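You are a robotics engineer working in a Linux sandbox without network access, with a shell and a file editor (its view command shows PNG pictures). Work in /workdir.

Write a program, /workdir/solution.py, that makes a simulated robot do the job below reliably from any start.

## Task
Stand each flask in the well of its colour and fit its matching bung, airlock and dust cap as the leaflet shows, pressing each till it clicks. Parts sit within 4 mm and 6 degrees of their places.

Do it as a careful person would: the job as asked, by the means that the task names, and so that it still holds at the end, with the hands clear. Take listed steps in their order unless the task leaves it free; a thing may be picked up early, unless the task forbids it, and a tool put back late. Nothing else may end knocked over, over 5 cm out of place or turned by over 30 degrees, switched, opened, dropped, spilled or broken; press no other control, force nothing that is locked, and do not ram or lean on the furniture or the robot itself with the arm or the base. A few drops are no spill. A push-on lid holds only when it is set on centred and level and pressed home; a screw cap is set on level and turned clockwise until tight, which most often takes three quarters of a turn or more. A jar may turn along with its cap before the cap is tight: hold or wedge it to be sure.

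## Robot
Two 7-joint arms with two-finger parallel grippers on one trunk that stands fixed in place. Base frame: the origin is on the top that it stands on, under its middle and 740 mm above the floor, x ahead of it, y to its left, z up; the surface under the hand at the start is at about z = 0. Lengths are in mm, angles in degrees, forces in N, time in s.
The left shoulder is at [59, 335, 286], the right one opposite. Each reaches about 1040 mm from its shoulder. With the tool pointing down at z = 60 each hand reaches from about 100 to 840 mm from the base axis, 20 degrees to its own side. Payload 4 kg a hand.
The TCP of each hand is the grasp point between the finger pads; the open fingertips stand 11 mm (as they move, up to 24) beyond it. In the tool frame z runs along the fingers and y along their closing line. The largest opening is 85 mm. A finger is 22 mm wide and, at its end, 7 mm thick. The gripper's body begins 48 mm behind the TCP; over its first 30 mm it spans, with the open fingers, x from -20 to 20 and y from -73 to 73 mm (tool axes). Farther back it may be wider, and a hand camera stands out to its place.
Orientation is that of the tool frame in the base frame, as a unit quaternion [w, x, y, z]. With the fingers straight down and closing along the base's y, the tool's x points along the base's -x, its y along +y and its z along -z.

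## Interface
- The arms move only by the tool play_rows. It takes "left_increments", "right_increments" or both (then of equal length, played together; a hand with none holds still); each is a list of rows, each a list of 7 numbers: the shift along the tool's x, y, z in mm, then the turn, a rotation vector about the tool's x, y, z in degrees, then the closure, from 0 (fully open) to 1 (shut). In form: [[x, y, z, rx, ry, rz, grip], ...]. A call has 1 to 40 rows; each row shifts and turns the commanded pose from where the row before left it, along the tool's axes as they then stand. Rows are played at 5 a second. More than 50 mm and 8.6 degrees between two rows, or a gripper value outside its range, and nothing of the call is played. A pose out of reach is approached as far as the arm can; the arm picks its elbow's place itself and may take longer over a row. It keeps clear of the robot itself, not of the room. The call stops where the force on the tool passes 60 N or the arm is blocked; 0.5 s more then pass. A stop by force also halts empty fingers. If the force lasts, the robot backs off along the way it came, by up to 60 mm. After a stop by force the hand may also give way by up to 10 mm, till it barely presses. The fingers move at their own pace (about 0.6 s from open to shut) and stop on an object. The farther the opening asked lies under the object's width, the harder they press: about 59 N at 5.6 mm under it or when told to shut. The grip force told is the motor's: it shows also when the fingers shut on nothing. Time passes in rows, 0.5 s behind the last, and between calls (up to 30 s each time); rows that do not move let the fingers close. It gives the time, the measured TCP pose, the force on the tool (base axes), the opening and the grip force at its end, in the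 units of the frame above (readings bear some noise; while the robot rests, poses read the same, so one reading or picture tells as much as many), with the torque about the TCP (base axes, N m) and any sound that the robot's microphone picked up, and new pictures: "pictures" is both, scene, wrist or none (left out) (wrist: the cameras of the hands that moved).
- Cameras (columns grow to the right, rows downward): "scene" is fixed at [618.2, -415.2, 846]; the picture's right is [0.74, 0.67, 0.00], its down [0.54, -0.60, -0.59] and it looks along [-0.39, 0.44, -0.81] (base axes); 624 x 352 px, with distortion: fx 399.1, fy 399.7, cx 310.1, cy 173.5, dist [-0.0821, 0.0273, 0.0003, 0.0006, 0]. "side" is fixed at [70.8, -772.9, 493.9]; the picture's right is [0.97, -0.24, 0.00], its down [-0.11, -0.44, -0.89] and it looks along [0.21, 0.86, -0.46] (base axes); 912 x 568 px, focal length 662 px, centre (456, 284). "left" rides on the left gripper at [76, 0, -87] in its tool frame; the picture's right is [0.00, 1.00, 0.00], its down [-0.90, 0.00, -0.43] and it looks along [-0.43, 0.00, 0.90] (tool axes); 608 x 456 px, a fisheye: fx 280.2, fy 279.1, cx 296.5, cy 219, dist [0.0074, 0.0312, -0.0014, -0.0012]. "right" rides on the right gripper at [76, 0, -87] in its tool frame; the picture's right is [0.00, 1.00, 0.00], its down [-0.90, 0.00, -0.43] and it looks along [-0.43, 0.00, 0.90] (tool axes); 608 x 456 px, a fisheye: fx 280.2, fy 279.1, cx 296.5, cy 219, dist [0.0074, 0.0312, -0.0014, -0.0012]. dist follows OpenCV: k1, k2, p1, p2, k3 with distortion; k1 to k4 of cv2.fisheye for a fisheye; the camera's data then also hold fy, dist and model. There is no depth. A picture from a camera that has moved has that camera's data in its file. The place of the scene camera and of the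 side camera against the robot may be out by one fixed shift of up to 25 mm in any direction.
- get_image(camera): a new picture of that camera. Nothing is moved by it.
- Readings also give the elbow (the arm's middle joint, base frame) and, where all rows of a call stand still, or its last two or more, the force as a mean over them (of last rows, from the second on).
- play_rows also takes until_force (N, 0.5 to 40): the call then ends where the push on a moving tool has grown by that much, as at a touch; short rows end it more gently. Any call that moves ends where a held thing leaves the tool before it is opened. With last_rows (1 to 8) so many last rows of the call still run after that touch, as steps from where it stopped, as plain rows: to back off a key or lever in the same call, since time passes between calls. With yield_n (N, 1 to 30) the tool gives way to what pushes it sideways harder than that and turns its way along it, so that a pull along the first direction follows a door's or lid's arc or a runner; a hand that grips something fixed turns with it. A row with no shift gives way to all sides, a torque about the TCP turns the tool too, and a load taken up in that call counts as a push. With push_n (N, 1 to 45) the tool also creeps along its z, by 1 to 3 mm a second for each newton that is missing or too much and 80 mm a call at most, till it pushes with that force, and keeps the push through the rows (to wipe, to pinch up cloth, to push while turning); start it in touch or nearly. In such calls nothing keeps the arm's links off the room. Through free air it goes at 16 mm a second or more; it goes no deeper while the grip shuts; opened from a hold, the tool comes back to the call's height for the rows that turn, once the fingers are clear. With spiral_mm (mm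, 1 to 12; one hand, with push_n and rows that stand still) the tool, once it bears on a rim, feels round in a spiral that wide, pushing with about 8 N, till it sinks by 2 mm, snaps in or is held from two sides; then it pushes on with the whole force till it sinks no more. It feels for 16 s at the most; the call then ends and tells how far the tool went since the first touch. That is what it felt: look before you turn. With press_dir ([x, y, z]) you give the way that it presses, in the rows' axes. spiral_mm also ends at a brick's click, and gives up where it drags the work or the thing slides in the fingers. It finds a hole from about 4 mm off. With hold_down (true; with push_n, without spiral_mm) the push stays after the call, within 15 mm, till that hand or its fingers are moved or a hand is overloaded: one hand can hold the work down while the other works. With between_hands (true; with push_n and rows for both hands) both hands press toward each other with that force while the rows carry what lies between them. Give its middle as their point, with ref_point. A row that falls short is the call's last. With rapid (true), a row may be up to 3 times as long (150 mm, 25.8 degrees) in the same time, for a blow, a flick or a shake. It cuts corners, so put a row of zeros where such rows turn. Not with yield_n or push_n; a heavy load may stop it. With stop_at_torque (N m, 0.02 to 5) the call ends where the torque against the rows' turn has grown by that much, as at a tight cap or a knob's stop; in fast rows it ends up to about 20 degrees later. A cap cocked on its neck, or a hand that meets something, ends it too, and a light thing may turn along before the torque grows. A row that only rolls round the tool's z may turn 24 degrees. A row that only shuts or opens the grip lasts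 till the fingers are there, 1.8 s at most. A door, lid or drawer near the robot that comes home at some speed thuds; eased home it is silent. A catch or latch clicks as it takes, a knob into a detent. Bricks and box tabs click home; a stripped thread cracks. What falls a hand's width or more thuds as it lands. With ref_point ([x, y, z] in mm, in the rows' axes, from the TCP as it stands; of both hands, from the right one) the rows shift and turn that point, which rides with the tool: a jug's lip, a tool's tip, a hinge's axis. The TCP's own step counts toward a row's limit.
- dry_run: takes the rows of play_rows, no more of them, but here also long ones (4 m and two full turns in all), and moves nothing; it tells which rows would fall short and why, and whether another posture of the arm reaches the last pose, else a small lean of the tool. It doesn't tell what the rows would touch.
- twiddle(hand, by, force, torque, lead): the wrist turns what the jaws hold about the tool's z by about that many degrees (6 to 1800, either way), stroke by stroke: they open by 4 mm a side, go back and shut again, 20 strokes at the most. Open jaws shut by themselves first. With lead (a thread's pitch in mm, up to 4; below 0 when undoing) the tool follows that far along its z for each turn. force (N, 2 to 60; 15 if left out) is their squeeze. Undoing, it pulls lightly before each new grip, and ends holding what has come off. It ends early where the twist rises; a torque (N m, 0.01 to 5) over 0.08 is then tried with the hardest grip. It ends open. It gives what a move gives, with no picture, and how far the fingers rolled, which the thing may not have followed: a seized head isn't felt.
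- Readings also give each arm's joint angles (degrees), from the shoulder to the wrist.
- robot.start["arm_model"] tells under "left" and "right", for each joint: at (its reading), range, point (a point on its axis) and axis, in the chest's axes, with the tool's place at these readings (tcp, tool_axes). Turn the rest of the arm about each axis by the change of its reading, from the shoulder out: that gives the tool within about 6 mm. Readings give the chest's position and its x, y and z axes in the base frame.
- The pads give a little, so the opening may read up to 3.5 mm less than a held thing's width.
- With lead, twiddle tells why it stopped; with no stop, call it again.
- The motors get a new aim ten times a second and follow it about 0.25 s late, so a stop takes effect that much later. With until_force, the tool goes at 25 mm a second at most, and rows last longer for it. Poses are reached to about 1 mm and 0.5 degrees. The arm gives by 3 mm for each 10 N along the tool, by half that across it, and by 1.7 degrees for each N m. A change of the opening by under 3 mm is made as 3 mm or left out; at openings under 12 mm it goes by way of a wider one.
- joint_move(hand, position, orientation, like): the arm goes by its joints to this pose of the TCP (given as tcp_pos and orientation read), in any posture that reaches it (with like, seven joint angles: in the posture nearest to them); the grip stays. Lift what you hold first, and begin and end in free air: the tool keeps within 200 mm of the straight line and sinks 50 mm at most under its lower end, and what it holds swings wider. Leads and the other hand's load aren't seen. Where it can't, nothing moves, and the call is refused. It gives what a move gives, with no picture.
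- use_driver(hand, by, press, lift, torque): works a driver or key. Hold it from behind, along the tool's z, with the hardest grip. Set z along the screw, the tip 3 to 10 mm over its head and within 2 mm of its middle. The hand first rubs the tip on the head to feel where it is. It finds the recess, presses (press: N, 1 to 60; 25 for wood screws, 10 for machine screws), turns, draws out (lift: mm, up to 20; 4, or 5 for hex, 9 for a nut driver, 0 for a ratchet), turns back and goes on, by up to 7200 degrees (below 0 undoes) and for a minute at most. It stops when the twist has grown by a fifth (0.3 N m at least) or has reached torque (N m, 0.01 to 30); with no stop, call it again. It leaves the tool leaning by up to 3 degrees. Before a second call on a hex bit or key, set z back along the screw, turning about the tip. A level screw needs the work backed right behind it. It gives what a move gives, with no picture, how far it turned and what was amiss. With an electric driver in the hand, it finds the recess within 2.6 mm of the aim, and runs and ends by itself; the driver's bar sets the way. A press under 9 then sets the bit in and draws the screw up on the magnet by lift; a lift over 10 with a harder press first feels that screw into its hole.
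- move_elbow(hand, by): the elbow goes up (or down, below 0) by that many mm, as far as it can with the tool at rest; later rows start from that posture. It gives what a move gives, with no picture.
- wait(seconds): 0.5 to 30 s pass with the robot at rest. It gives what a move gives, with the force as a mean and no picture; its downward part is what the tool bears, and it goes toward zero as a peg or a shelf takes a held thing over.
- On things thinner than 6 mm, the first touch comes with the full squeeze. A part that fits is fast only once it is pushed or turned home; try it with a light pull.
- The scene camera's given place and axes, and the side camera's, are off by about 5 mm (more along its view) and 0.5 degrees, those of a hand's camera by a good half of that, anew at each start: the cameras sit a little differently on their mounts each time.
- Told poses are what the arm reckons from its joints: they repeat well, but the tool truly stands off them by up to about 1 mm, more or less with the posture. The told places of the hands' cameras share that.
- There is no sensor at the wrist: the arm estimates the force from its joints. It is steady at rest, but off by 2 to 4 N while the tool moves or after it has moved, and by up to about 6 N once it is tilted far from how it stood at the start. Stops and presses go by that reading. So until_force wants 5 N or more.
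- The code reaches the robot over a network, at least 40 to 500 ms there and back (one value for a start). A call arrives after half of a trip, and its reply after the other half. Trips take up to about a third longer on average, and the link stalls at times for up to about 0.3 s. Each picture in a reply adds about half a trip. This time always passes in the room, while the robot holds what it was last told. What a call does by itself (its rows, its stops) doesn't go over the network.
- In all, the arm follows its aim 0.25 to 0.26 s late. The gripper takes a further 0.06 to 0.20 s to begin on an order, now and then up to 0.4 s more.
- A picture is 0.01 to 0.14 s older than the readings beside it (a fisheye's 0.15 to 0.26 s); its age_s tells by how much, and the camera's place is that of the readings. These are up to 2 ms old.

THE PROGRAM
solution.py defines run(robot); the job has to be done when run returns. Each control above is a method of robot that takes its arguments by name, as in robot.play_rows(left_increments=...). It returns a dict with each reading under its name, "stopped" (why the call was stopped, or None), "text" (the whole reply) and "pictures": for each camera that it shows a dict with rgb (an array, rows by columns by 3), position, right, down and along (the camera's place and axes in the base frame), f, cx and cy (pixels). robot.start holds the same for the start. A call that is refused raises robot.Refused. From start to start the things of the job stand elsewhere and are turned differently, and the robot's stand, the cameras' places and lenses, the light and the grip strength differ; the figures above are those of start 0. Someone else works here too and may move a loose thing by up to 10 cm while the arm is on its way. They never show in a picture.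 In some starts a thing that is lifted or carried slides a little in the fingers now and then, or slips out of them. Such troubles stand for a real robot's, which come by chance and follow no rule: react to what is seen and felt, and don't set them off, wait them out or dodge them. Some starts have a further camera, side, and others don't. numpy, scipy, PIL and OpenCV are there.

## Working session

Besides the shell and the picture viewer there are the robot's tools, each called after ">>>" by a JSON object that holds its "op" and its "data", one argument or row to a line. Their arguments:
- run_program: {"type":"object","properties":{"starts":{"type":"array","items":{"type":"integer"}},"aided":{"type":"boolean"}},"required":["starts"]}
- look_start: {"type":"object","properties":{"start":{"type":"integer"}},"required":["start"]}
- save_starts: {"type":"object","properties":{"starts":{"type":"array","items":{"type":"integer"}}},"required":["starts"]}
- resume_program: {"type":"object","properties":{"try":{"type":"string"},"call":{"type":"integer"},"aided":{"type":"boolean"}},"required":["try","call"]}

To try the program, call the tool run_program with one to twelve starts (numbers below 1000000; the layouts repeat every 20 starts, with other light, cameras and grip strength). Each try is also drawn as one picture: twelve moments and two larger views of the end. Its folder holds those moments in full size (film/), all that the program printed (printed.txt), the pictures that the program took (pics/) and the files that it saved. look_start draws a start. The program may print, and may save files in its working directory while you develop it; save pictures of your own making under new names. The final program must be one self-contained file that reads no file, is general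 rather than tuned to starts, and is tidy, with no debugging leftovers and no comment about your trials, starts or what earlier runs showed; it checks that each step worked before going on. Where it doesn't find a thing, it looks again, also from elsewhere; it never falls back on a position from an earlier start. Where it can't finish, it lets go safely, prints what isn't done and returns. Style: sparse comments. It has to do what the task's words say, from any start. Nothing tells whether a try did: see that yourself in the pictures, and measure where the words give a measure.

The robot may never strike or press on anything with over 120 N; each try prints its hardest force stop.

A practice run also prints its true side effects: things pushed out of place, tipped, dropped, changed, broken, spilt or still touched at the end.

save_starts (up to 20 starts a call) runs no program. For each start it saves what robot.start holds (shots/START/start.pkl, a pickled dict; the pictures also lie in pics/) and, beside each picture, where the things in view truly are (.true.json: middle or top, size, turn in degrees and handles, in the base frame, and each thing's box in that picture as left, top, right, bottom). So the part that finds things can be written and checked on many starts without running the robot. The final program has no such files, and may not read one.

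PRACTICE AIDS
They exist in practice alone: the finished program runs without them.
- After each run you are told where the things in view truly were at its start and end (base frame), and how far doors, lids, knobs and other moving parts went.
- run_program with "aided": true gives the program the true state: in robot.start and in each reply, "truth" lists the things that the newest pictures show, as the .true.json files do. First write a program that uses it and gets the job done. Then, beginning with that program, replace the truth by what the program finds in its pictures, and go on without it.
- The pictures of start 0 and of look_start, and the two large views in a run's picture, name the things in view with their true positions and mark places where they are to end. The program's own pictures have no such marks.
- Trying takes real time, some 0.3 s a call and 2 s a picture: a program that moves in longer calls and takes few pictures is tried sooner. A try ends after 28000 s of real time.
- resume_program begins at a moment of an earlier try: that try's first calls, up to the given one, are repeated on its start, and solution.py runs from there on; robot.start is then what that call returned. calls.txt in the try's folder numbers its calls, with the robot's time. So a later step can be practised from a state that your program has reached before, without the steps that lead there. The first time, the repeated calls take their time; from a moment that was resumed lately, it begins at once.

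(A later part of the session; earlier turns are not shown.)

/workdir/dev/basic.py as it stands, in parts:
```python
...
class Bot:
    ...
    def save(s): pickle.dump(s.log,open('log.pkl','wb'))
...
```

```bash
cd /workdir && cat src/50_hand.py
```

```text
# ---------------------------------------------------------------- moving a hand

class Setback(Exception):
    """A step did not work out; the job goes on from a fresh look."""


class Refusal(Setback):
    """The robot declined a call and did not move."""


class NoWay(Setback):
    """No clear way leads to a posture."""


class Link:
    """The robot with its newest readings."""

    def __init__(self, robot):
        self.robot, self.start, self.reply = robot, robot.start, robot.start
        self.clicks = 0

    def call(self, control, **arguments):
        try:
            reply = getattr(self.robot, control)(**arguments)
        except self.robot.Refused as refusal:
            raise Refusal(f"{control} was refused: {refusal}") from refusal
        if control != "get_image":
            self.reply = reply
            self.clicks += any(sound in str(reply.get("heard")) for sound in ("snap", "click"))
        return reply


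class Hand:
    def __init__(self, link, name):
        self.link, self.name = link, name
        self.arm = Arm(link.start["arm_model"][name], np.array(link.start["chest position"]))
        self.camera = Camera()
        self.other = None
        self.closure = 0.0
        self.grasp = None

    def reading(self, key):
        return np.array(self.link.reply[f"{self.name}_{key}"], float)

    position = property(lambda self: self.reading("tcp_pos"))
    posture = property(lambda self: self.reading("joint angles"))
    push = property(lambda self: self.reading("force")[2])
    unbent = property(lambda self: (self.position - 0.3 * self.reading("force"))[:2])   # x and y without a load from the side
    opening = property(lambda self: float(self.reading("opening")))
    rot = property(lambda self: Rotation.from_quat(np.roll(self.reading("orientation"), -1)).as_matrix())
    held = property(lambda self: self.grasp.part.moved(self.position, self.rot))

    def holds(self):
        return self.reading("gripper_force") > 6 and self.opening > 4

    def check_hold(self):
        if self.grasp is not None and not self.holds():
            raise Setback(f"the {self.grasp.part} left the fingers")

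    def pose_for(self, goal):
        """The pose nearest to the present one in which the held part is at a goal."""
        rot = least_turn(self.held.axis, goal.axis) @ self.rot
        return goal.centre - rot @ self.grasp.part.centre, rot

    def balls(self):
        balls = rough_tool_balls(self.opening)
        return balls if self.grasp is None else np.vstack([balls, self.grasp.part.balls()])

    def solids(self):
        return self.arm.column + self.arm.solids(self.posture, self.balls())

    def bulk(self):
        """The arm and the gripper without its fingers."""
        balls = tool_balls(round(self.opening))
        return self.arm.column + self.arm.solids(self.posture, balls[balls[:, 3] > 5])

    def fingers(self):
        middles = grid([0], np.array([-1, 1]) * (self.opening / 2 + 7), [fingertip_reach(self.opening) - 22])
        return [Box(self.position + self.rot @ middle, [11.5, 7, 22.5], self.rot) for middle in middles]

    def look(self):
        picture = self.link.call("get_image", camera=self.name)["pictures"][self.name]
        return View(self.camera, picture, self.other.bulk() + self.arm.column, self.fingers() + self.other.fingers())

    def play(self, rows, **options):
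        rows = [[float(v) for v in (*row, self.closure)] for row in rows]
        return self.link.call("play_rows", **{f"{self.name}_increments": rows}, **options)

    def shift(self, shift, rot=None, step=20.0, **options):
        """A straight shift (base axes) during which the tool turns to rot; tells whether it was stopped."""
        now = self.rot
        twist = np.zeros(3) if rot is None else Rotation.from_matrix(now.T @ rot).as_rotvec()
        count = int(np.clip(np.ceil(max(norm(shift) / step, np.degrees(norm(twist)) / 5)), 1, 38))
        rows = [[*(shift @ now @ rotvec(twist * i / count) / count), *np.degrees(twist / count)] for i in range(count)]
        stopped = self.play(rows + [np.zeros(6)], **options)["stopped"]
        self.check_hold()
        return bool(stopped)

    def reach(self, position, rot, within=0.5):
        """Goes straight to a pose nearby."""
        for _ in range(3):
            if norm(position - self.position) < within and np.einsum("ij,ij", rot, self.rot) > 2.9998:
                return
            if self.shift(position - self.position, rot):
                break
        if norm(position - self.position) > 2.5:
            raise Setback(f"the {self.name} hand was held up")

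    def lower(self, depth, force, step=3.0):
        """Goes down till it touches something, by this much at most; tells whether it touched."""
        goal, rest = self.position - depth * UP, self.push
        for _ in range(4):
            before = self.position
            if not self.shift((goal - before) * UP, step=step, until_force=force):
                return self.position[2] > goal[2] + 1.5 and self.push > rest + 3
            if before[2] - self.position[2] < 1.0 or self.push > rest + 0.7 * force:
                break
        return True

    def come_down(self, position, rot):
        """Lines up over a pose and goes down to it, unless something is in the way."""
        self.reach(np.append(position[:2], max(self.position[2], position[2])), rot, within=0.8)
        if self.lower(self.position[2] - position[2], 8, step=5) and self.position[2] > position[2] + 2.5:
            raise Setback(f"something is in the way of the {self.name} hand")

    def bear(self, spot, depth, step=20.0):
        """Bears down further and makes up for the arm's sideways give from a spot; tells whether it was stopped."""
        return self.shift(np.append(np.clip(spot - self.unbent, -1.5, 1.5), -depth), step=step)

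    def ease(self, rest, spot=None):
        """Backs off till the push is light."""
        spot = self.unbent if spot is None else spot
        for _ in range(6):
            if self.push < rest + 6:
                return
            self.bear(spot, 0.3 * (rest + 2 - self.push))

    def press(self, rest, lowest, enough=np.inf):
        """Presses down with full force, or till the count of clicks is enough, and eases off."""
        spot = self.unbent
        while self.link.clicks < enough and self.push < min(rest + 50, 54) and self.position[2] > lowest:
            before = self.position[2], self.push
            stopped = self.bear(spot, np.clip((rest + 56 - self.push) * 0.12, 1.0, 3.5), step=1.8)
            if stopped or self.position[2] > before[0] - 0.05 and self.push < before[1] + 0.05:
                break
        self.ease(rest, spot)

    def grip(self, opening):
        closure, self.closure = self.closure, float(np.clip(1 - opening / FULL_OPENING, 0, 1))
        if closure != self.closure:
            self.play(np.zeros((2, 6)))

    def hop(self, posture, splits=4):
        """A joint move, split up where the tool would leave the straight line or the robot declines it."""
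        start = self.posture
        track, rots = self.arm.forward(np.linspace(start, posture, 11))[:2]
        try:
            if norm(track - np.linspace(track[0], track[-1], 11)).max() > 110 or track[:, 2].min() < min(track[[0, -1], 2]) - 30:
                raise Refusal("the way bends too much")
            self.link.call("joint_move", hand=self.name, position=track[-1].tolist(), like=posture.tolist(),
                           orientation=np.roll(Rotation.from_matrix(rots[-1]).as_quat(), 1).tolist())
        except Refusal:
            if splits and np.abs(posture - start).max() > 12:
                self.hop((start + posture) / 2, splits - 1)
                return self.hop(posture, splits - 1)
            self.shift(track[-1] - self.position, rots[-1])
        self.check_hold()
        if self.link.reply["stopped"] or norm(self.position - track[-1]) > 8:
            raise Setback(f"the {self.name} arm was held up")

    def travel(self, posture, solids):
        """Goes to a posture by a clear way, which is planned anew if the arm picks another posture on it."""
        for _ in range(4):
            path = self.arm.route(self.posture, posture, solids + self.other.solids(), self.balls())
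            if path is None:
                break
            for via in path:
                self.hop(via)
                if via is posture:
                    return
                if np.abs(self.posture - via).max() > 15:
                    break
        raise NoWay(f"no clear way for the {self.name} arm")

    def best_posture(self, positions, rots, solids, costs):
        """The handiest clear posture for one of these poses, or None."""
        solids, balls = solids + self.other.solids(), self.balls()
        costs = np.where(clearance(solids + self.arm.column, placed(balls, positions, rots), balls[:, 3]) > 15, costs, np.inf)
        ways = self.arm.postures(positions, rots)
        costs = (self.arm.strain(ways) + np.abs(ways - self.posture).max(-1) * 0.5 + costs[..., None]).ravel()
        ways = ways.reshape(-1, 7)[np.argsort(costs)[:np.isfinite(costs).sum()]]
        for first in range(0, len(ways), 50):
            clear = self.arm.gap(ways[first:first + 50], solids, balls) > 15
            if clear.any():
                return ways[first + clear.argmax()]
        return None

    def visit(self, positions, rots, solids, costs=0.0, reserved=()):
        """Goes to the handiest of these poses that it can get to and that is out of the reserved room; tells whether there was one."""
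        for _ in range(3):
            posture = self.best_posture(positions, rots, [*solids, *reserved], costs)
            if posture is None:
                break
            try:
                self.travel(posture, solids)
                return True
            except NoWay:
                costs = costs + 300 * (norm(positions - self.arm.forward(posture)[0]) < 90)
        return False

    def park(self, solids):
        if np.abs(self.posture - self.arm.parked)[:6].max() > 8:
            self.travel(np.append(self.arm.parked[:6], np.clip(self.posture[6], -100, 100)), solids)
```

```bash
cd /workdir && cat build.sh && grep -n "DEBUG\|open(\|pickle\|truth" solution.py; grep -n "#" solution.py | head -60; cp solution.py /tmp/solution_041.py; rm -rf /tmp/src_041; cp -r src /tmp/src_041
```

```text
#!/bin/bash
# build.sh [dev files...]: concatenates src/ (and dev extras) into solution.py; without extras the DEBUG lines are left out
cd /workdir
if [ $# = 0 ]; then cat src/*.py | grep -v "if DEBUG:" > solution.py; else cat src/*.py "$@" > solution.py; fi
python3 -c "import ast;ast.parse(open('solution.py').read())"
19:# ---------------------------------------------------------------- geometry
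159:# ---------------------------------------------------------------- the robot's body
170:MAST_BERTH = 34.0   # the robot keeps its links this much farther from the mast
382:# ---------------------------------------------------------------- the things of the job
397:    body: tuple      # discs that bound it
398:    painted: tuple   # discs that show its colour
399:    grips: tuple     # discs that the fingers may take
400:    rims: tuple      # circles (radius, height) that show as edges
401:    flanks: tuple    # pairs of circles between which its side shows as an edge
402:    rests: tuple     # (tilt, height of its middle) in which it lies still
403:    seat: float      # z of its lower end when fitted
404:    entry: float     # how deep it goes in
497:# ---------------------------------------------------------------- pictures
576:# ---------------------------------------------------------------- fitting parts to pictures
773:# ---------------------------------------------------------------- what is where
1153:# ---------------------------------------------------------------- planning grasps
1157:FINGER_ROOM = {8.0: 0.0, 5.0: 1.0, 3.0: 3.0}   # room left beside a part by the open fingers: its cost
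1162:    part: Part       # in the tool's frame
1179:    posture: np.ndarray = None   # at hovering height
1334:# ---------------------------------------------------------------- moving a hand
1381:    unbent = property(lambda self: (self.position - 0.3 * self.reading("force"))[:2])   # x and y without a load from the side
1549:# ---------------------------------------------------------------- the job
1556:AWKWARD = 22.0   # cost of a grasp beyond which moving the part first is considered
1586:        self.unsure = None   # the place of the part last worked on, till that has worked
1588:    # looking
1709:    # handling
1822:            hand.grasp = None   # from here on it must not be carried off again
1841:    # deciding
```

>>> {"op": "run_program", "data": {
  "starts": [140,141,142,143,144,145,146,147,148,149]
}}

```text
start 140: the program ran to its end; ended at 1650 s after 789 calls; force stops 0; side effects: none; picture: runs/041_start140/film.png
truly, at the start (base frame, mm): slate flask stand middle [367.0, 50.0, 27.0], turned 88.0 degrees; ginger flask middle [424.0, 335.0, 70.0], turned 53.0 degrees; nettle flask middle [260.0, 230.0, 70.0], turned 38.0 degrees; bramble flask middle [408.0, 249.0, 70.0], turned 92.0 degrees; rubber bung middle [158.0, -13.0, 14.0], turned 66.0 degrees; airlock middle [428.0, -125.0, 24.0], turned -29.0 degrees; dust cap middle [257.0, 39.0, 16.0], turned -126.0 degrees; rubber bung middle [210.0, 306.0, 23.0], turned 119.0 degrees; airlock middle [296.0, -354.0, 15.0], turned -90.0 degrees; dust cap middle [245.0, -206.0, 16.0], turned -176.0 degrees; rubber bung middle [190.0, -188.0, 23.0], turned 119.0 degrees; airlock middle [363.0, -269.0, 15.0], turned 172.0 degrees; dust cap middle [81.0, -33.0, 7.0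], turned 98.0 degrees; airlock leaflet middle [617.0, 62.0, 133.0], turned -85.0 degrees; airlock parts board middle [305.0, 60.0, 13.0], turned -90.0 degrees; teal t-shirt middle [308.0, -489.0, 35.0], its own corners (two of the hem, then the upper outer ends) [[333.0, -549.0, 1.0], [286.0, -498.0, 1.0], [319.0, -383.0, 1.0], [348.0, -465.0, 1.0]], the middle of its top edge [330.0, -473.0, 77.0], 17% lying open
truly, at the end (base frame, mm): slate flask stand middle [368.0, 51.0, 27.0], turned 88.0 degrees; ginger flask middle [365.0, -36.0, 88.0], turned 33.0 degrees; nettle flask middle [368.0, 50.0, 88.0], turned 10.0 degrees; bramble flask middle [371.0, 139.0, 88.0], turned 59.0 degrees; rubber bung middle [365.0, -36.0, 151.0], turned 103.0 degrees; airlock middle [365.0, -36.0, 178.0], turned -97.0 degrees; dust cap middle [365.0, -36.0, 206.0], turned -158.0 degrees; rubber bung middle [368.0, 50.0, 151.0], turned 114.0 degrees; airlock middle [368.0, 50.0, 178.0], turned -96.0 degrees; dust cap middle [368.0, 50.0, 206.0], turned -151.0 degrees; rubber bung middle [371.0, 139.0, 151.0], turned -172.0 degrees; airlock middle [371.0, 139.0, 178.0], turned 57.0 degrees; dust cap middle [371.0, 139.0, 206.0], turned -175.0 degrees
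the red dust cap is not where it was; looking again
All parts are fitted.

start 141: the program ran to its end; ended at 1366 s after 707 calls; force stops 0; side effects: none; picture: runs/041_start141/film.png
truly, at the start (base frame, mm): slate flask stand middle [389.0, 9.0, 27.0], turned -73.0 degrees; ginger flask middle [319.0, 275.0, 70.0], turned 85.0 degrees; nettle flask middle [212.0, 191.0, 70.0], turned -70.0 degrees; bramble flask middle [498.0, 211.0, 58.0], turned 80.0 degrees; rubber bung middle [121.0, -182.0, 14.0], turned -55.0 degrees; airlock middle [437.0, -188.0, 24.0], turned -61.0 degrees; dust cap middle [193.0, -97.0, 16.0], turned 77.0 degrees; rubber bung middle [246.0, 34.0, 23.0], turned -9.0 degrees; airlock middle [330.0, -255.0, 40.0], turned -90.0 degrees; dust cap middle [180.0, -266.0, 16.0], turned 31.0 degrees; rubber bung middle [211.0, 284.0, 23.0], turned 55.0 degrees; airlock middle [308.0, -383.0, 15.0], turned 86.0 degrees; dust cap middle [119.0, -31.0, 7.0], turned -132.0 degrees; airlock leaflet middle [622.0, 72.0, 133.0], turned -83.0 degrees; airlock parts board middle [305.0, 10.0, 13.0], turned -90.0 degrees; teal t-shirt middle [308.0, -539.0, 35.0], its own corners (two of the hem, then the upper outer ends) [[333.0, -599.0, 1.0], [286.0, -548.0, 1.0], [319.0, -433.0, 1.0], [348.0, -515.0, 1.0]], the middle of its top edge [330.0, -523.0, 77.0], 17% lying open
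truly, at the end (base frame, mm): slate flask stand middle [389.0, 8.0, 27.0], turned -73.0 degrees; ginger flask middle [364.0, 91.0, 88.0], turned 51.0 degrees; nettle flask middle [391.0, 7.0, 88.0], turned -106.0 degrees; bramble flask middle [414.0, -77.0, 88.0], turned -25.0 degrees; rubber bung middle [364.0, 91.0, 151.0], turned 25.0 degrees; airlock middle [364.0, 91.0, 178.0], turned -163.0 degrees; dust cap middle [364.0, 91.0, 206.0], turned 127.0 degrees; rubber bung middle [391.0, 7.0, 151.0], turned 15.0 degrees; airlock middle [391.0, 7.0, 178.0], turned -81.0 degrees; dust cap middle [391.0, 7.0, 206.0], turned 80.0 degrees; rubber bung middle [414.0, -77.0, 151.0], turned 35.0 degrees; airlock middle [414.0, -77.0, 178.0], turned -124.0 degrees; dust cap middle [414.0, -77.0, 206.0], turned -39.0 degrees
All parts are fitted.

start 142: the program ran to its end; ended at 1308 s after 709 calls; force stops 0; side effects: none; picture: runs/041_start142/film.png
truly, at the start (base frame, mm): slate flask stand middle [339.0, 46.0, 27.0], turned 28.0 degrees; ginger flask middle [220.0, 309.0, 70.0], turned -165.0 degrees; nettle flask middle [326.0, 265.0, 70.0], turned -21.0 degrees; bramble flask middle [422.0, 227.0, 70.0], turned 37.0 degrees; rubber bung middle [245.0, -186.0, 23.0], turned -95.0 degrees; airlock middle [388.0, -132.0, 24.0], turned 93.0 degrees; dust cap middle [92.0, -112.0, 7.0], turned 163.0 degrees; rubber bung middle [313.0, 182.0, 23.0], turned -16.0 degrees; airlock middle [236.0, -277.0, 24.0], turned 175.0 degrees; dust cap middle [170.0, -285.0, 14.0], turned 146.0 degrees; rubber bung middle [182.0, 201.0, 23.0], turned 79.0 degrees; airlock middle [417.0, -217.0, 24.0], turned 43.0 degrees; dust cap middle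 [115.0, -29.0, 7.0], turned 76.0 degrees; airlock leaflet middle [622.0, 44.0, 133.0], turned -85.0 degrees; airlock parts board middle [305.0, 10.0, 13.0], turned -90.0 degrees
truly, at the end (base frame, mm): slate flask stand middle [339.0, 46.0, 27.0], turned 28.0 degrees; ginger flask middle [261.0, 4.0, 88.0], turned 158.0 degrees; nettle flask middle [340.0, 45.0, 88.0], turned -76.0 degrees; bramble flask middle [417.0, 88.0, 88.0], turned 9.0 degrees; rubber bung middle [261.0, 4.0, 151.0], turned -76.0 degrees; airlock middle [261.0, 4.0, 178.0], turned 54.0 degrees; dust cap middle [261.0, 4.0, 206.0], turned -168.0 degrees; rubber bung middle [340.0, 45.0, 151.0], turned -10.0 degrees; airlock middle [340.0, 45.0, 178.0], turned -146.0 degrees; dust cap middle [340.0, 45.0, 206.0], turned -38.0 degrees; rubber bung middle [417.0, 88.0, 151.0], turned 25.0 degrees; airlock middle [417.0, 88.0, 178.0], turned -87.0 degrees; dust cap middle [417.0, 88.0, 206.0], turned 171.0 degrees
All parts are fitted.

start 143: the program ran to its end; ended at 1445 s after 784 calls; force stops 0; side effects: none; picture: runs/041_start143/film.png
truly, at the start (base frame, mm): slate flask stand middle [340.0, 10.0, 27.0], turned -90.0 degrees; ginger flask middle [289.0, 315.0, 70.0], turned 134.0 degrees; nettle flask middle [86.0, 248.0, 27.0], turned 87.0 degrees; bramble flask middle [390.0, 199.0, 70.0], turned -112.0 degrees; rubber bung middle [232.0, -58.0, 23.0], turned -76.0 degrees; airlock middle [475.0, -165.0, 15.0], turned -21.0 degrees; dust cap middle [144.0, -102.0, 7.0], turned -127.0 degrees; rubber bung middle [177.0, 1.0, 23.0], turned -170.0 degrees; airlock middle [412.0, -220.0, 24.0], turned -8.0 degrees; dust cap middle [214.0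, -274.0, 16.0], turned -117.0 degrees; rubber bung middle [256.0, 156.0, 23.0], turned -71.0 degrees; airlock middle [400.0, -294.0, 24.0], turned 84.0 degrees; dust cap middle [56.0, -193.0, 7.0], turned -179.0 degrees; airlock leaflet middle [635.0, 28.0, 133.0], turned -86.0 degrees; teal t-shirt middle [308.0, -539.0, 35.0], its own corners (two of the hem, then the upper outer ends) [[333.0, -599.0, 1.0], [286.0, -548.0, 1.0], [319.0, -433.0, 1.0], [348.0, -515.0, 1.0]], the middle of its top edge [330.0, -523.0, 77.0], 17% lying open; airlock parts board middle [305.0, 10.0, 13.0], turned -90.0 degrees
truly, at the end (base frame, mm): slate flask stand middle [341.0, 10.0, 27.0], turned -90.0 degrees; ginger flask middle [341.0, 98.0, 88.0], turned 97.0 degrees; nettle flask middle [342.0, 8.0, 88.0], turned -34.0 degrees; bramble flask middle [341.0, -79.0, 88.0], turned -153.0 degrees; rubber bung middle [341.0, 98.0, 151.0], turned -118.0 degrees; airlock middle [341.0, 98.0, 178.0], turned 10.0 degrees; dust cap middle [341.0, 98.0, 206.0], turned -90.0 degrees; rubber bung middle [342.0, 8.0, 151.0], turned -178.0 degrees; airlock middle [342.0, 8.0, 178.0], turned 178.0 degrees; dust cap middle [342.0, 8.0, 206.0], turned -90.0 degrees; rubber bung middle [341.0, -79.0, 151.0], turned -140.0 degrees; airlock middle [341.0, -79.0, 178.0], turned -88.0 degrees; dust cap middle [341.0, -79.0, 206.0], turned -118.0 degrees
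All parts are fitted.

start 144: the program ran to its end; ended at 1617 s after 829 calls; force stops 0; side effects: none; picture: runs/041_start144/film.png
truly, at the start (base frame, mm): slate flask stand middle [296.0, 52.0, 27.0], turned -92.0 degrees; ginger flask middle [357.0, 358.0, 70.0], turned 36.0 degrees; nettle flask middle [192.0, 346.0, 70.0], turned -175.0 degrees; bramble flask middle [323.0, 251.0, 70.0], turned -92.0 degrees; rubber bung middle [72.0, -56.0, 14.0], turned -137.0 degrees; airlock middle [402.0, -149.0, 15.0], turned -33.0 degrees; dust cap middle [212.0, 35.0, 16.0], turned -177.0 degrees; rubber bung middle [175.0, 187.0, 23.0], turned 153.0 degrees; airlock middle [357.0, -207.0, 24.0], turned -45.0 degrees; dust cap middle [349.0, -259.0, 16.0], turned -175.0 degrees; rubber bung middle [151.0, 95.0, 23.0], turned 45.0 degrees; airlock middle [244.0, -146.0, 40.0], turned -92.0 degrees; dust cap middle [70.0, 106.0, 7.0], turned 159.0 degrees; airlock leaflet middle [562.0, 83.0, 133.0], turned -92.0 degrees; airlock parts board middle [261.0, 53.0, 13.0], turned -92.0 degrees
truly, at the end (base frame, mm): slate flask stand middle [297.0, 52.0, 27.0], turned -92.0 degrees; ginger flask middle [300.0, 141.0, 88.0], turned 16.0 degrees; nettle flask middle [297.0, 53.0, 88.0], turned -130.0 degrees; bramble flask middle [294.0, -36.0, 88.0], turned -161.0 degrees; rubber bung middle [300.0, 141.0, 151.0], turned 108.0 degrees; airlock middle [300.0, 141.0, 178.0], turned -45.0 degrees; dust cap middle [300.0, 141.0, 206.0], turned 126.0 degrees; rubber bung middle [297.0, 53.0, 151.0], turned 132.0 degrees; airlock middle [297.0, 53.0, 178.0], turned -25.0 degrees; dust cap middle [297.0, 53.0, 206.0], turned -109.0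 degrees; rubber bung middle [294.0, -36.0, 151.0], turned 22.0 degrees; airlock middle [294.0, -36.0, 178.0], turned -69.0 degrees; dust cap middle [294.0, -36.0, 206.0], turned -67.0 degrees
the red dust cap left the fingers; looking again
All parts are fitted.

start 145: the program ran to its end; ended at 1368 s after 771 calls; force stops 0; side effects: none; picture: runs/041_start145/film.png
truly, at the start (base frame, mm): slate flask stand middle [340.0, 10.0, 27.0], turned -90.0 degrees; ginger flask middle [334.0, 302.0, 70.0], turned 78.0 degrees; nettle flask middle [190.0, 234.0, 70.0], turned 108.0 degrees; bramble flask middle [510.0, 156.0, 53.0], turned 93.0 degrees; rubber bung middle [224.0, -75.0, 23.0], turned -123.0 degrees; airlock middle [497.0, -107.0, 15.0], turned 30.0 degrees; dust cap middle [149.0, -39.0, 7.0], turned -44.0 degrees; rubber bung middle [238.0, 39.0, 23.0], turned -36.0 degrees; airlock middle [243.0, -303.0, 24.0], turned -43.0 degrees; dust cap middle [217.0, -240.0, 16.0], turned -90.0 degrees; rubber bung middle [161.0, 146.0, 14.0], turned 19.0 degrees; airlock middle [209.0, -311.0, 21.0], turned -17.0 degrees; dust cap middle [135.0, -165.0, 7.0], turned 151.0 degrees; airlock parts board middle [305.0, 10.0, 13.0], turned -90.0 degrees; airlock leaflet middle [624.0, 114.0, 133.0], turned -98.0 degrees; teal t-shirt middle [308.0, -539.0, 35.0], its own corners (two of the hem, then the upper outer ends) [[333.0, -599.0, 1.0], [286.0, -548.0, 1.0], [319.0, -433.0, 1.0], [348.0, -515.0, 1.0]], the middle of its top edge [330.0, -523.0, 77.0], 17% lying open
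truly, at the end (base frame, mm): slate flask stand middle [341.0, 10.0, 27.0], turned -90.0 degrees; ginger flask middle [341.0, 99.0, 88.0], turned 55.0 degrees; nettle flask middle [340.0, 11.0, 88.0], turned 62.0 degrees; bramble flask middle [340.0, -78.0, 88.0], turned 123.0 degrees; rubber bung middle [341.0, 99.0, 151.0], turned -128.0 degrees; airlock middle [341.0, 99.0, 178.0], turned 140.0 degrees; dust cap middle [341.0, 99.0, 206.0], turned -66.0 degrees; rubber bung middle [340.0, 11.0, 151.0], turned -57.0 degrees; airlock middle [340.0, 11.0, 178.0], turned -32.0 degrees; dust cap middle [340.0, 11.0, 206.0], turned -43.0 degrees; rubber bung middle [340.0, -78.0, 151.0], turned -151.0 degrees; airlock middle [340.0, -78.0, 178.0], turned 91.0 degrees; dust cap middle [340.0, -78.0, 206.0], turned 176.0 degrees
the fingers missed the yellow bung; looking again
All parts are fitted.

start 146: the program ran to its end; ended at 1302 s after 715 calls; force stops 0; side effects: none; picture: runs/041_start146/film.png
truly, at the start (base frame, mm): slate flask stand middle [340.0, 10.0, 27.0], turned -90.0 degrees; ginger flask middle [231.0, 314.0, 70.0], turned 56.0 degrees; nettle flask middle [390.0, 306.0, 70.0], turned -54.0 degrees; bramble flask middle [337.0, 208.0, 70.0], turned 170.0 degrees; rubber bung middle [73.0, -210.0, 14.0], turned -156.0 degrees; airlock middle [484.0, -18.0, 15.0], turned -27.0 degrees; dust cap middle [127.0, -83.0, 7.0], turned 18.0 degrees; rubber bung middle [240.0, 185.0, 23.0], turned -54.0 degrees; airlock middle [418.0, -295.0, 24.0], turned 95.0 degrees; dust cap middle [240.0, -270.0, 16.0], turned -123.0 degrees; rubber bung middle [158.0, 59.0, 14.0], turned 31.0 degrees; airlock middle [330.0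, -317.0, 15.0], turned 158.0 degrees; dust cap middle [258.0, -69.0, 16.0], turned 178.0 degrees; airlock leaflet middle [615.0, 46.0, 133.0], turned -94.0 degrees; airlock parts board middle [305.0, 10.0, 13.0], turned -90.0 degrees; teal t-shirt middle [308.0, -539.0, 35.0], its own corners (two of the hem, then the upper outer ends) [[333.0, -599.0, 1.0], [286.0, -548.0, 1.0], [319.0, -433.0, 1.0], [348.0, -515.0, 1.0]], the middle of its top edge [330.0, -523.0, 77.0], 17% lying open
truly, at the end (base frame, mm): slate flask stand middle [341.0, 10.0, 27.0], turned -90.0 degrees; ginger flask middle [341.0, 97.0, 88.0], turned -80.0 degrees; nettle flask middle [342.0, 10.0, 88.0], turned -123.0 degrees; bramble flask middle [340.0, -78.0, 88.0], turned 107.0 degrees; rubber bung middle [341.0, 97.0, 151.0], turned -141.0 degrees; airlock middle [341.0, 97.0, 178.0], turned -114.0 degrees; dust cap middle [341.0, 97.0, 206.0], turned 42.0 degrees; rubber bung middle [342.0, 10.0, 151.0], turned -121.0 degrees; airlock middle [342.0, 10.0, 178.0], turned -88.0 degrees; dust cap middle [342.0, 10.0, 206.0], turned -116.0 degrees; rubber bung middle [340.0, -78.0, 151.0], turned -23.0 degrees; airlock middle [340.0, -78.0, 178.0], turned 6.0 degrees; dust cap middle [340.0, -78.0, 206.0], turned -134.0 degrees
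All parts are fitted.

start 147: the program ran to its end; ended at 1342 s after 729 calls; force stops 0; side effects: none; picture: runs/041_start147/film.png
truly, at the start (base frame, mm): slate flask stand middle [393.0, 31.0, 27.0], turned 86.0 degrees; ginger flask middle [268.0, 313.0, 70.0], turned -74.0 degrees; nettle flask middle [196.0, 215.0, 70.0], turned -35.0 degrees; bramble flask middle [411.0, 227.0, 70.0], turned -80.0 degrees; rubber bung middle [198.0, -36.0, 23.0], turned -171.0 degrees; airlock middle [404.0, -151.0, 24.0], turned -30.0 degrees; dust cap middle [194.0, -188.0, 16.0], turned -174.0 degrees; rubber bung middle [207.0, 63.0, 23.0], turned -50.0 degrees; airlock middle [382.0, -414.0, 15.0], turned -100.0 degrees; dust cap middle [165.0, -256.0, 13.0], turned 13.0 degrees; rubber bung middle [306.0, 179.0, 23.0], turned 89.0 degrees; airlock middle [277.0, 49.0, 24.0], turned -142.0 degrees; dust cap middle [113.0, -115.0, 7.0], turned -81.0 degrees; airlock leaflet middle [610.0, 76.0, 133.0], turned -96.0 degrees; airlock parts board middle [312.0, 15.0, 13.0], turned -92.0 degrees; teal t-shirt middle [309.0, -539.0, 35.0], its own corners (two of the hem, then the upper outer ends) [[333.0, -599.0, 1.0], [286.0, -548.0, 1.0], [320.0, -433.0, 1.0], [348.0, -514.0, 1.0]], the middle of its top edge [330.0, -523.0, 77.0], 17% lying open
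truly, at the end (base frame, mm): slate flask stand middle [394.0, 32.0, 27.0], turned 86.0 degrees; ginger flask middle [388.0, -55.0, 88.0], turned -43.0 degrees; nettle flask middle [394.0, 32.0, 88.0], turned -68.0 degrees; bramble flask middle [401.0, 120.0, 88.0], turned -90.0 degrees; rubber bung middle [388.0, -55.0, 151.0], turned 150.0 degrees; airlock middle [388.0, -55.0, 178.0], turned -67.0 degrees; dust cap middle [388.0, -55.0, 206.0], turned -161.0 degrees; rubber bung middle [394.0, 32.0, 151.0], turned -75.0 degrees; airlock middle [394.0, 32.0, 178.0], turned -7.0 degrees; dust cap middle [394.0, 32.0, 206.0], turned 63.0 degrees; rubber bung middle [401.0, 120.0, 151.0], turned 78.0 degrees; airlock middle [401.0, 120.0, 178.0], turned -47.0 degrees; dust cap middle [401.0, 120.0, 206.0], turned 8.0 degrees
All parts are fitted.

start 148: the program ran to its end; ended at 1350 s after 748 calls; force stops 0; side effects: none; picture: runs/041_start148/film.png
truly, at the start (base frame, mm): slate flask stand middle [340.0, 10.0, 27.0], turned -90.0 degrees; ginger flask middle [412.0, 303.0, 70.0], turned 34.0 degrees; nettle flask middle [178.0, 298.0, 70.0], turned 64.0 degrees; bramble flask middle [325.0, 199.0, 70.0], turned 83.0 degrees; rubber bung middle [106.0, -55.0, 14.0], turned -61.0 degrees; airlock middle [420.0, -48.0, 24.0], turned -83.0 degrees; dust cap middle [201.0, -215.0, 16.0], turned 114.0 degrees; rubber bung middle [149.0, 15.0, 15.0], turned -87.0 degrees; airlock middle [526.0, -230.0, 15.0], turned 178.0 degrees; dust cap middle [257.0, -304.0, 15.0], turned -158.0 degrees; rubber bung middle [224.0, 123.0, 23.0], turned -142.0 degrees; airlock middle [412.0, -282.0, 24.0], turned 93.0 degrees; dust cap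 middle [204.0, -104.0, 16.0], turned -54.0 degrees; airlock leaflet middle [597.0, 123.0, 133.0], turned -91.0 degrees; airlock parts board middle [305.0, 10.0, 13.0], turned -90.0 degrees; teal t-shirt middle [309.0, -539.0, 35.0], its own corners (two of the hem, then the upper outer ends) [[333.0, -599.0, 1.0], [286.0, -548.0, 1.0], [320.0, -433.0, 1.0], [348.0, -514.0, 1.0]], the middle of its top edge [330.0, -523.0, 77.0], 17% lying open
truly, at the end (base frame, mm): slate flask stand middle [341.0, 10.0, 27.0], turned -90.0 degrees; ginger flask middle [340.0, 98.0, 88.0], turned -9.0 degrees; nettle flask middle [341.0, 11.0, 88.0], turned 75.0 degrees; bramble flask middle [340.0, -78.0, 88.0], turned 42.0 degrees; rubber bung middle [340.0, 98.0, 151.0], turned -25.0 degrees; airlock middle [340.0, 98.0, 178.0], turned 49.0 degrees; dust cap middle [340.0, 98.0, 206.0], turned 178.0 degrees; rubber bung middle [341.0, 11.0, 151.0], turned 107.0 degrees; airlock middle [341.0, 11.0, 178.0], turned 152.0 degrees; dust cap middle [341.0, 11.0, 206.0], turned 113.0 degrees; rubber bung middle [340.0, -78.0, 151.0], turned 154.0 degrees; airlock middle [340.0, -78.0, 178.0], turned -64.0 degrees; dust cap middle [340.0, -78.0, 206.0], turned -5.0 degrees
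All parts are fitted.

start 149: the program ran to its end; ended at 1266 s after 775 calls; force stops 0; side effects: none; picture: runs/041_start149/film.png
truly, at the start (base frame, mm): slate flask stand middle [352.0, 60.0, 27.0], turned -92.0 degrees; ginger flask middle [410.0, 457.0, 27.0], turned 176.0 degrees; nettle flask middle [210.0, 327.0, 70.0], turned 79.0 degrees; bramble flask middle [390.0, 262.0, 70.0], turned 9.0 degrees; rubber bung middle [121.0, -69.0, 14.0], turned -142.0 degrees; airlock middle [431.0, -123.0, 24.0], turned -11.0 degrees; dust cap middle [119.0, 15.0, 7.0], turned -16.0 degrees; rubber bung middle [269.0, 149.0, 23.0], turned 25.0 degrees; airlock middle [417.0, -209.0, 24.0], turned -138.0 degrees; dust cap middle [228.0, -232.0, 16.0], turned -47.0 degrees; rubber bung middle [165.0, 176.0, 16.0], turned 86.0 degrees; airlock middle [242.0, -170.0, 24.0], turned 154.0 degrees; dust cap middle [241.0, -33.0, 16.0], turned -135.0 degrees; airlock leaflet middle [600.0, 51.0, 133.0], turned -84.0 degrees; airlock parts board middle [317.0, 61.0, 13.0], turned -92.0 degrees; teal t-shirt middle [309.0, -489.0, 35.0], its own corners (two of the hem, then the upper outer ends) [[333.0, -549.0, 1.0], [286.0, -498.0, 1.0], [320.0, -383.0, 1.0], [348.0, -464.0, 1.0]], the middle of its top edge [330.0, -473.0, 77.0], 17% lying open
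truly, at the end (base frame, mm): slate flask stand middle [353.0, 61.0, 27.0], turned -92.0 degrees; ginger flask middle [356.0, 149.0, 88.0], turned -157.0 degrees; nettle flask middle [352.0, 61.0, 88.0], turned 0.0 degrees; bramble flask middle [351.0, -27.0, 88.0], turned -46.0 degrees; rubber bung middle [356.0, 149.0, 151.0], turned 131.0 degrees; airlock middle [356.0, 149.0, 178.0], turned -101.0 degrees; dust cap middle [356.0, 149.0, 206.0], turned -92.0 degrees; rubber bung middle [352.0, 61.0, 151.0], turned 16.0 degrees; airlock middle [352.0, 61.0, 178.0], turned -27.0 degrees; dust cap middle [352.0, 61.0, 206.0], turned 0.0 degrees; rubber bung middle [351.0, -27.0, 151.0], turned -153.0 degrees; airlock middle [351.0, -27.0, 178.0], turned -37.0 degrees; dust cap middle [351.0, -27.0, 206.0], turned 166.0 degrees
All parts are fitted.
```

View /workdir/runs/041_start144/film.png

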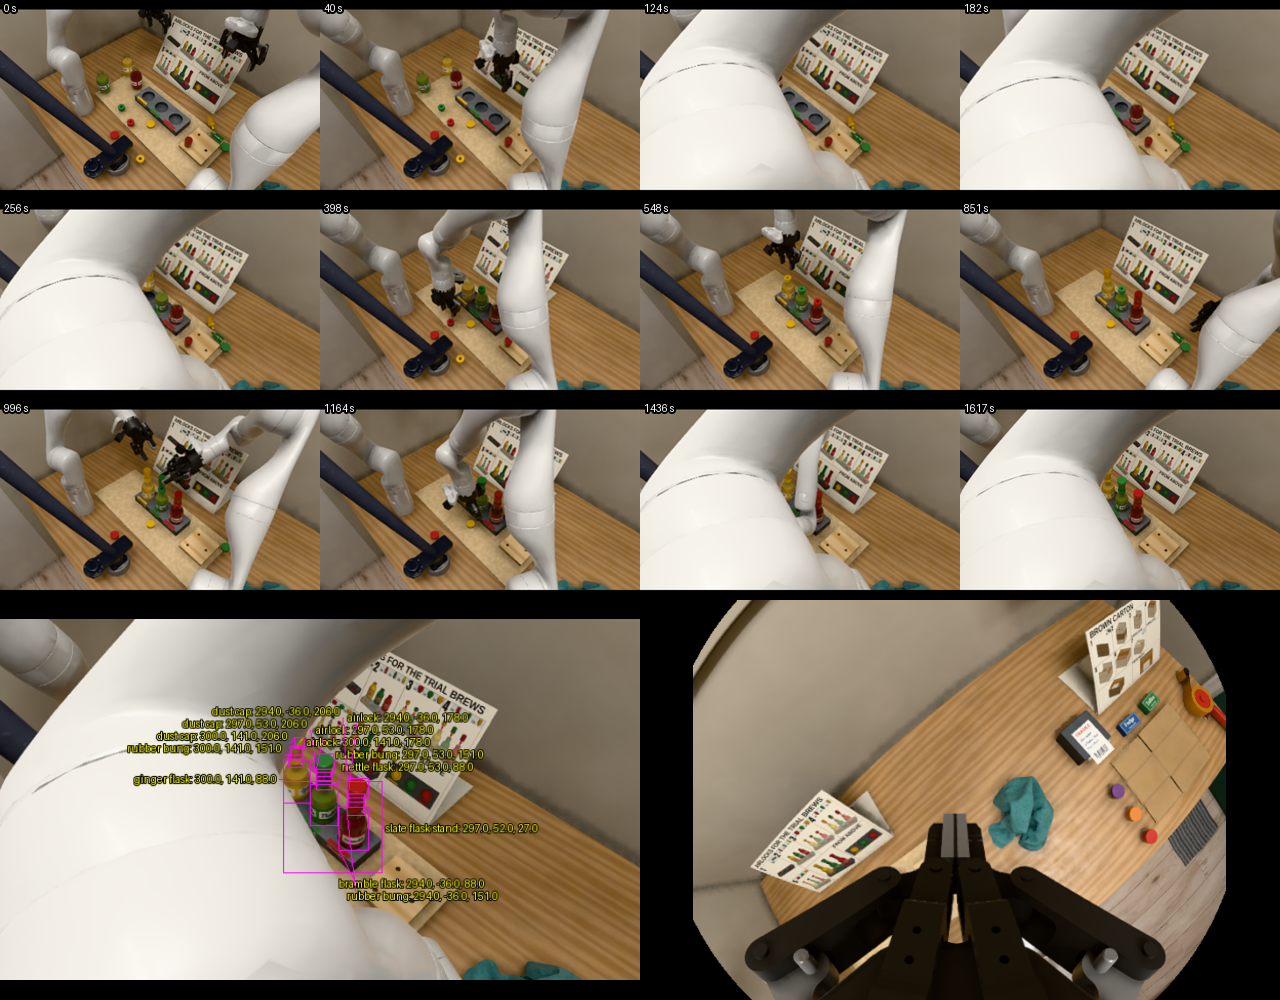

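```bash
cd /workdir && ls runs/041_start144 runs/041_start144/film && ls runs/041_start144/pics | tail -8 && grep -n -i "thud\|left the\|slid\|pop" runs/041_start14*/calls.txt | head -20; head -5 runs/041_start144/calls.txt
```

```text
runs/041_start144:
calls.txt
film
film.png
pics
printed.txt
solution.py

runs/041_start144/film:
00_0s.png
01_40s.png
02_124s.png
03_182s.png
04_256s.png
05_398s.png
06_548s.png
07_851s.png
08_996s.png
09_1164s.png
10_1436s.png
11_1617s.png
856_right.json
856_right.png
884_left.json
884_left.png
886_left.json
886_left.png
888_left.json
888_left.png
1 1.3 s play_rows
2 5.2 s joint_move
3 7.3 s joint_move
4 7.5 s get_image
5 11.8 s joint_move
```

```bash
cd /workdir && cat > dev/ends.py <<'E'
import sys,glob,os
from PIL import Image, ImageDraw
runs=sorted(glob.glob(f'/workdir/runs/{sys.argv[1]}_start*'))
a,b=(int(sys.argv[2]),int(sys.argv[3])) if len(sys.argv)>2 else (0,99)
runs=runs[a:b]
W,H=320,260
cols=6
sheet=Image.new('RGB',(W*cols,H*((len(runs)*3+cols-1)//cols)))
k=0
for r in runs:
    pics=sorted(glob.glob(r+'/pics/*.png'),key=lambda p:int(os.path.basename(p).split('_')[0]))[-3:]
    for p in pics:
        im=Image.open(p).convert('RGB').crop((136,50,456,310))
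        ImageDraw.Draw(im).text((3,3),r.split('start')[-1],fill=(255,255,255))
        sheet.paste(im,(W*(k%cols),H*(k//cols)));k+=1
sheet.save('/workdir/a.png')
E
python3 dev/ends.py 041
```

```text
(no output)
```

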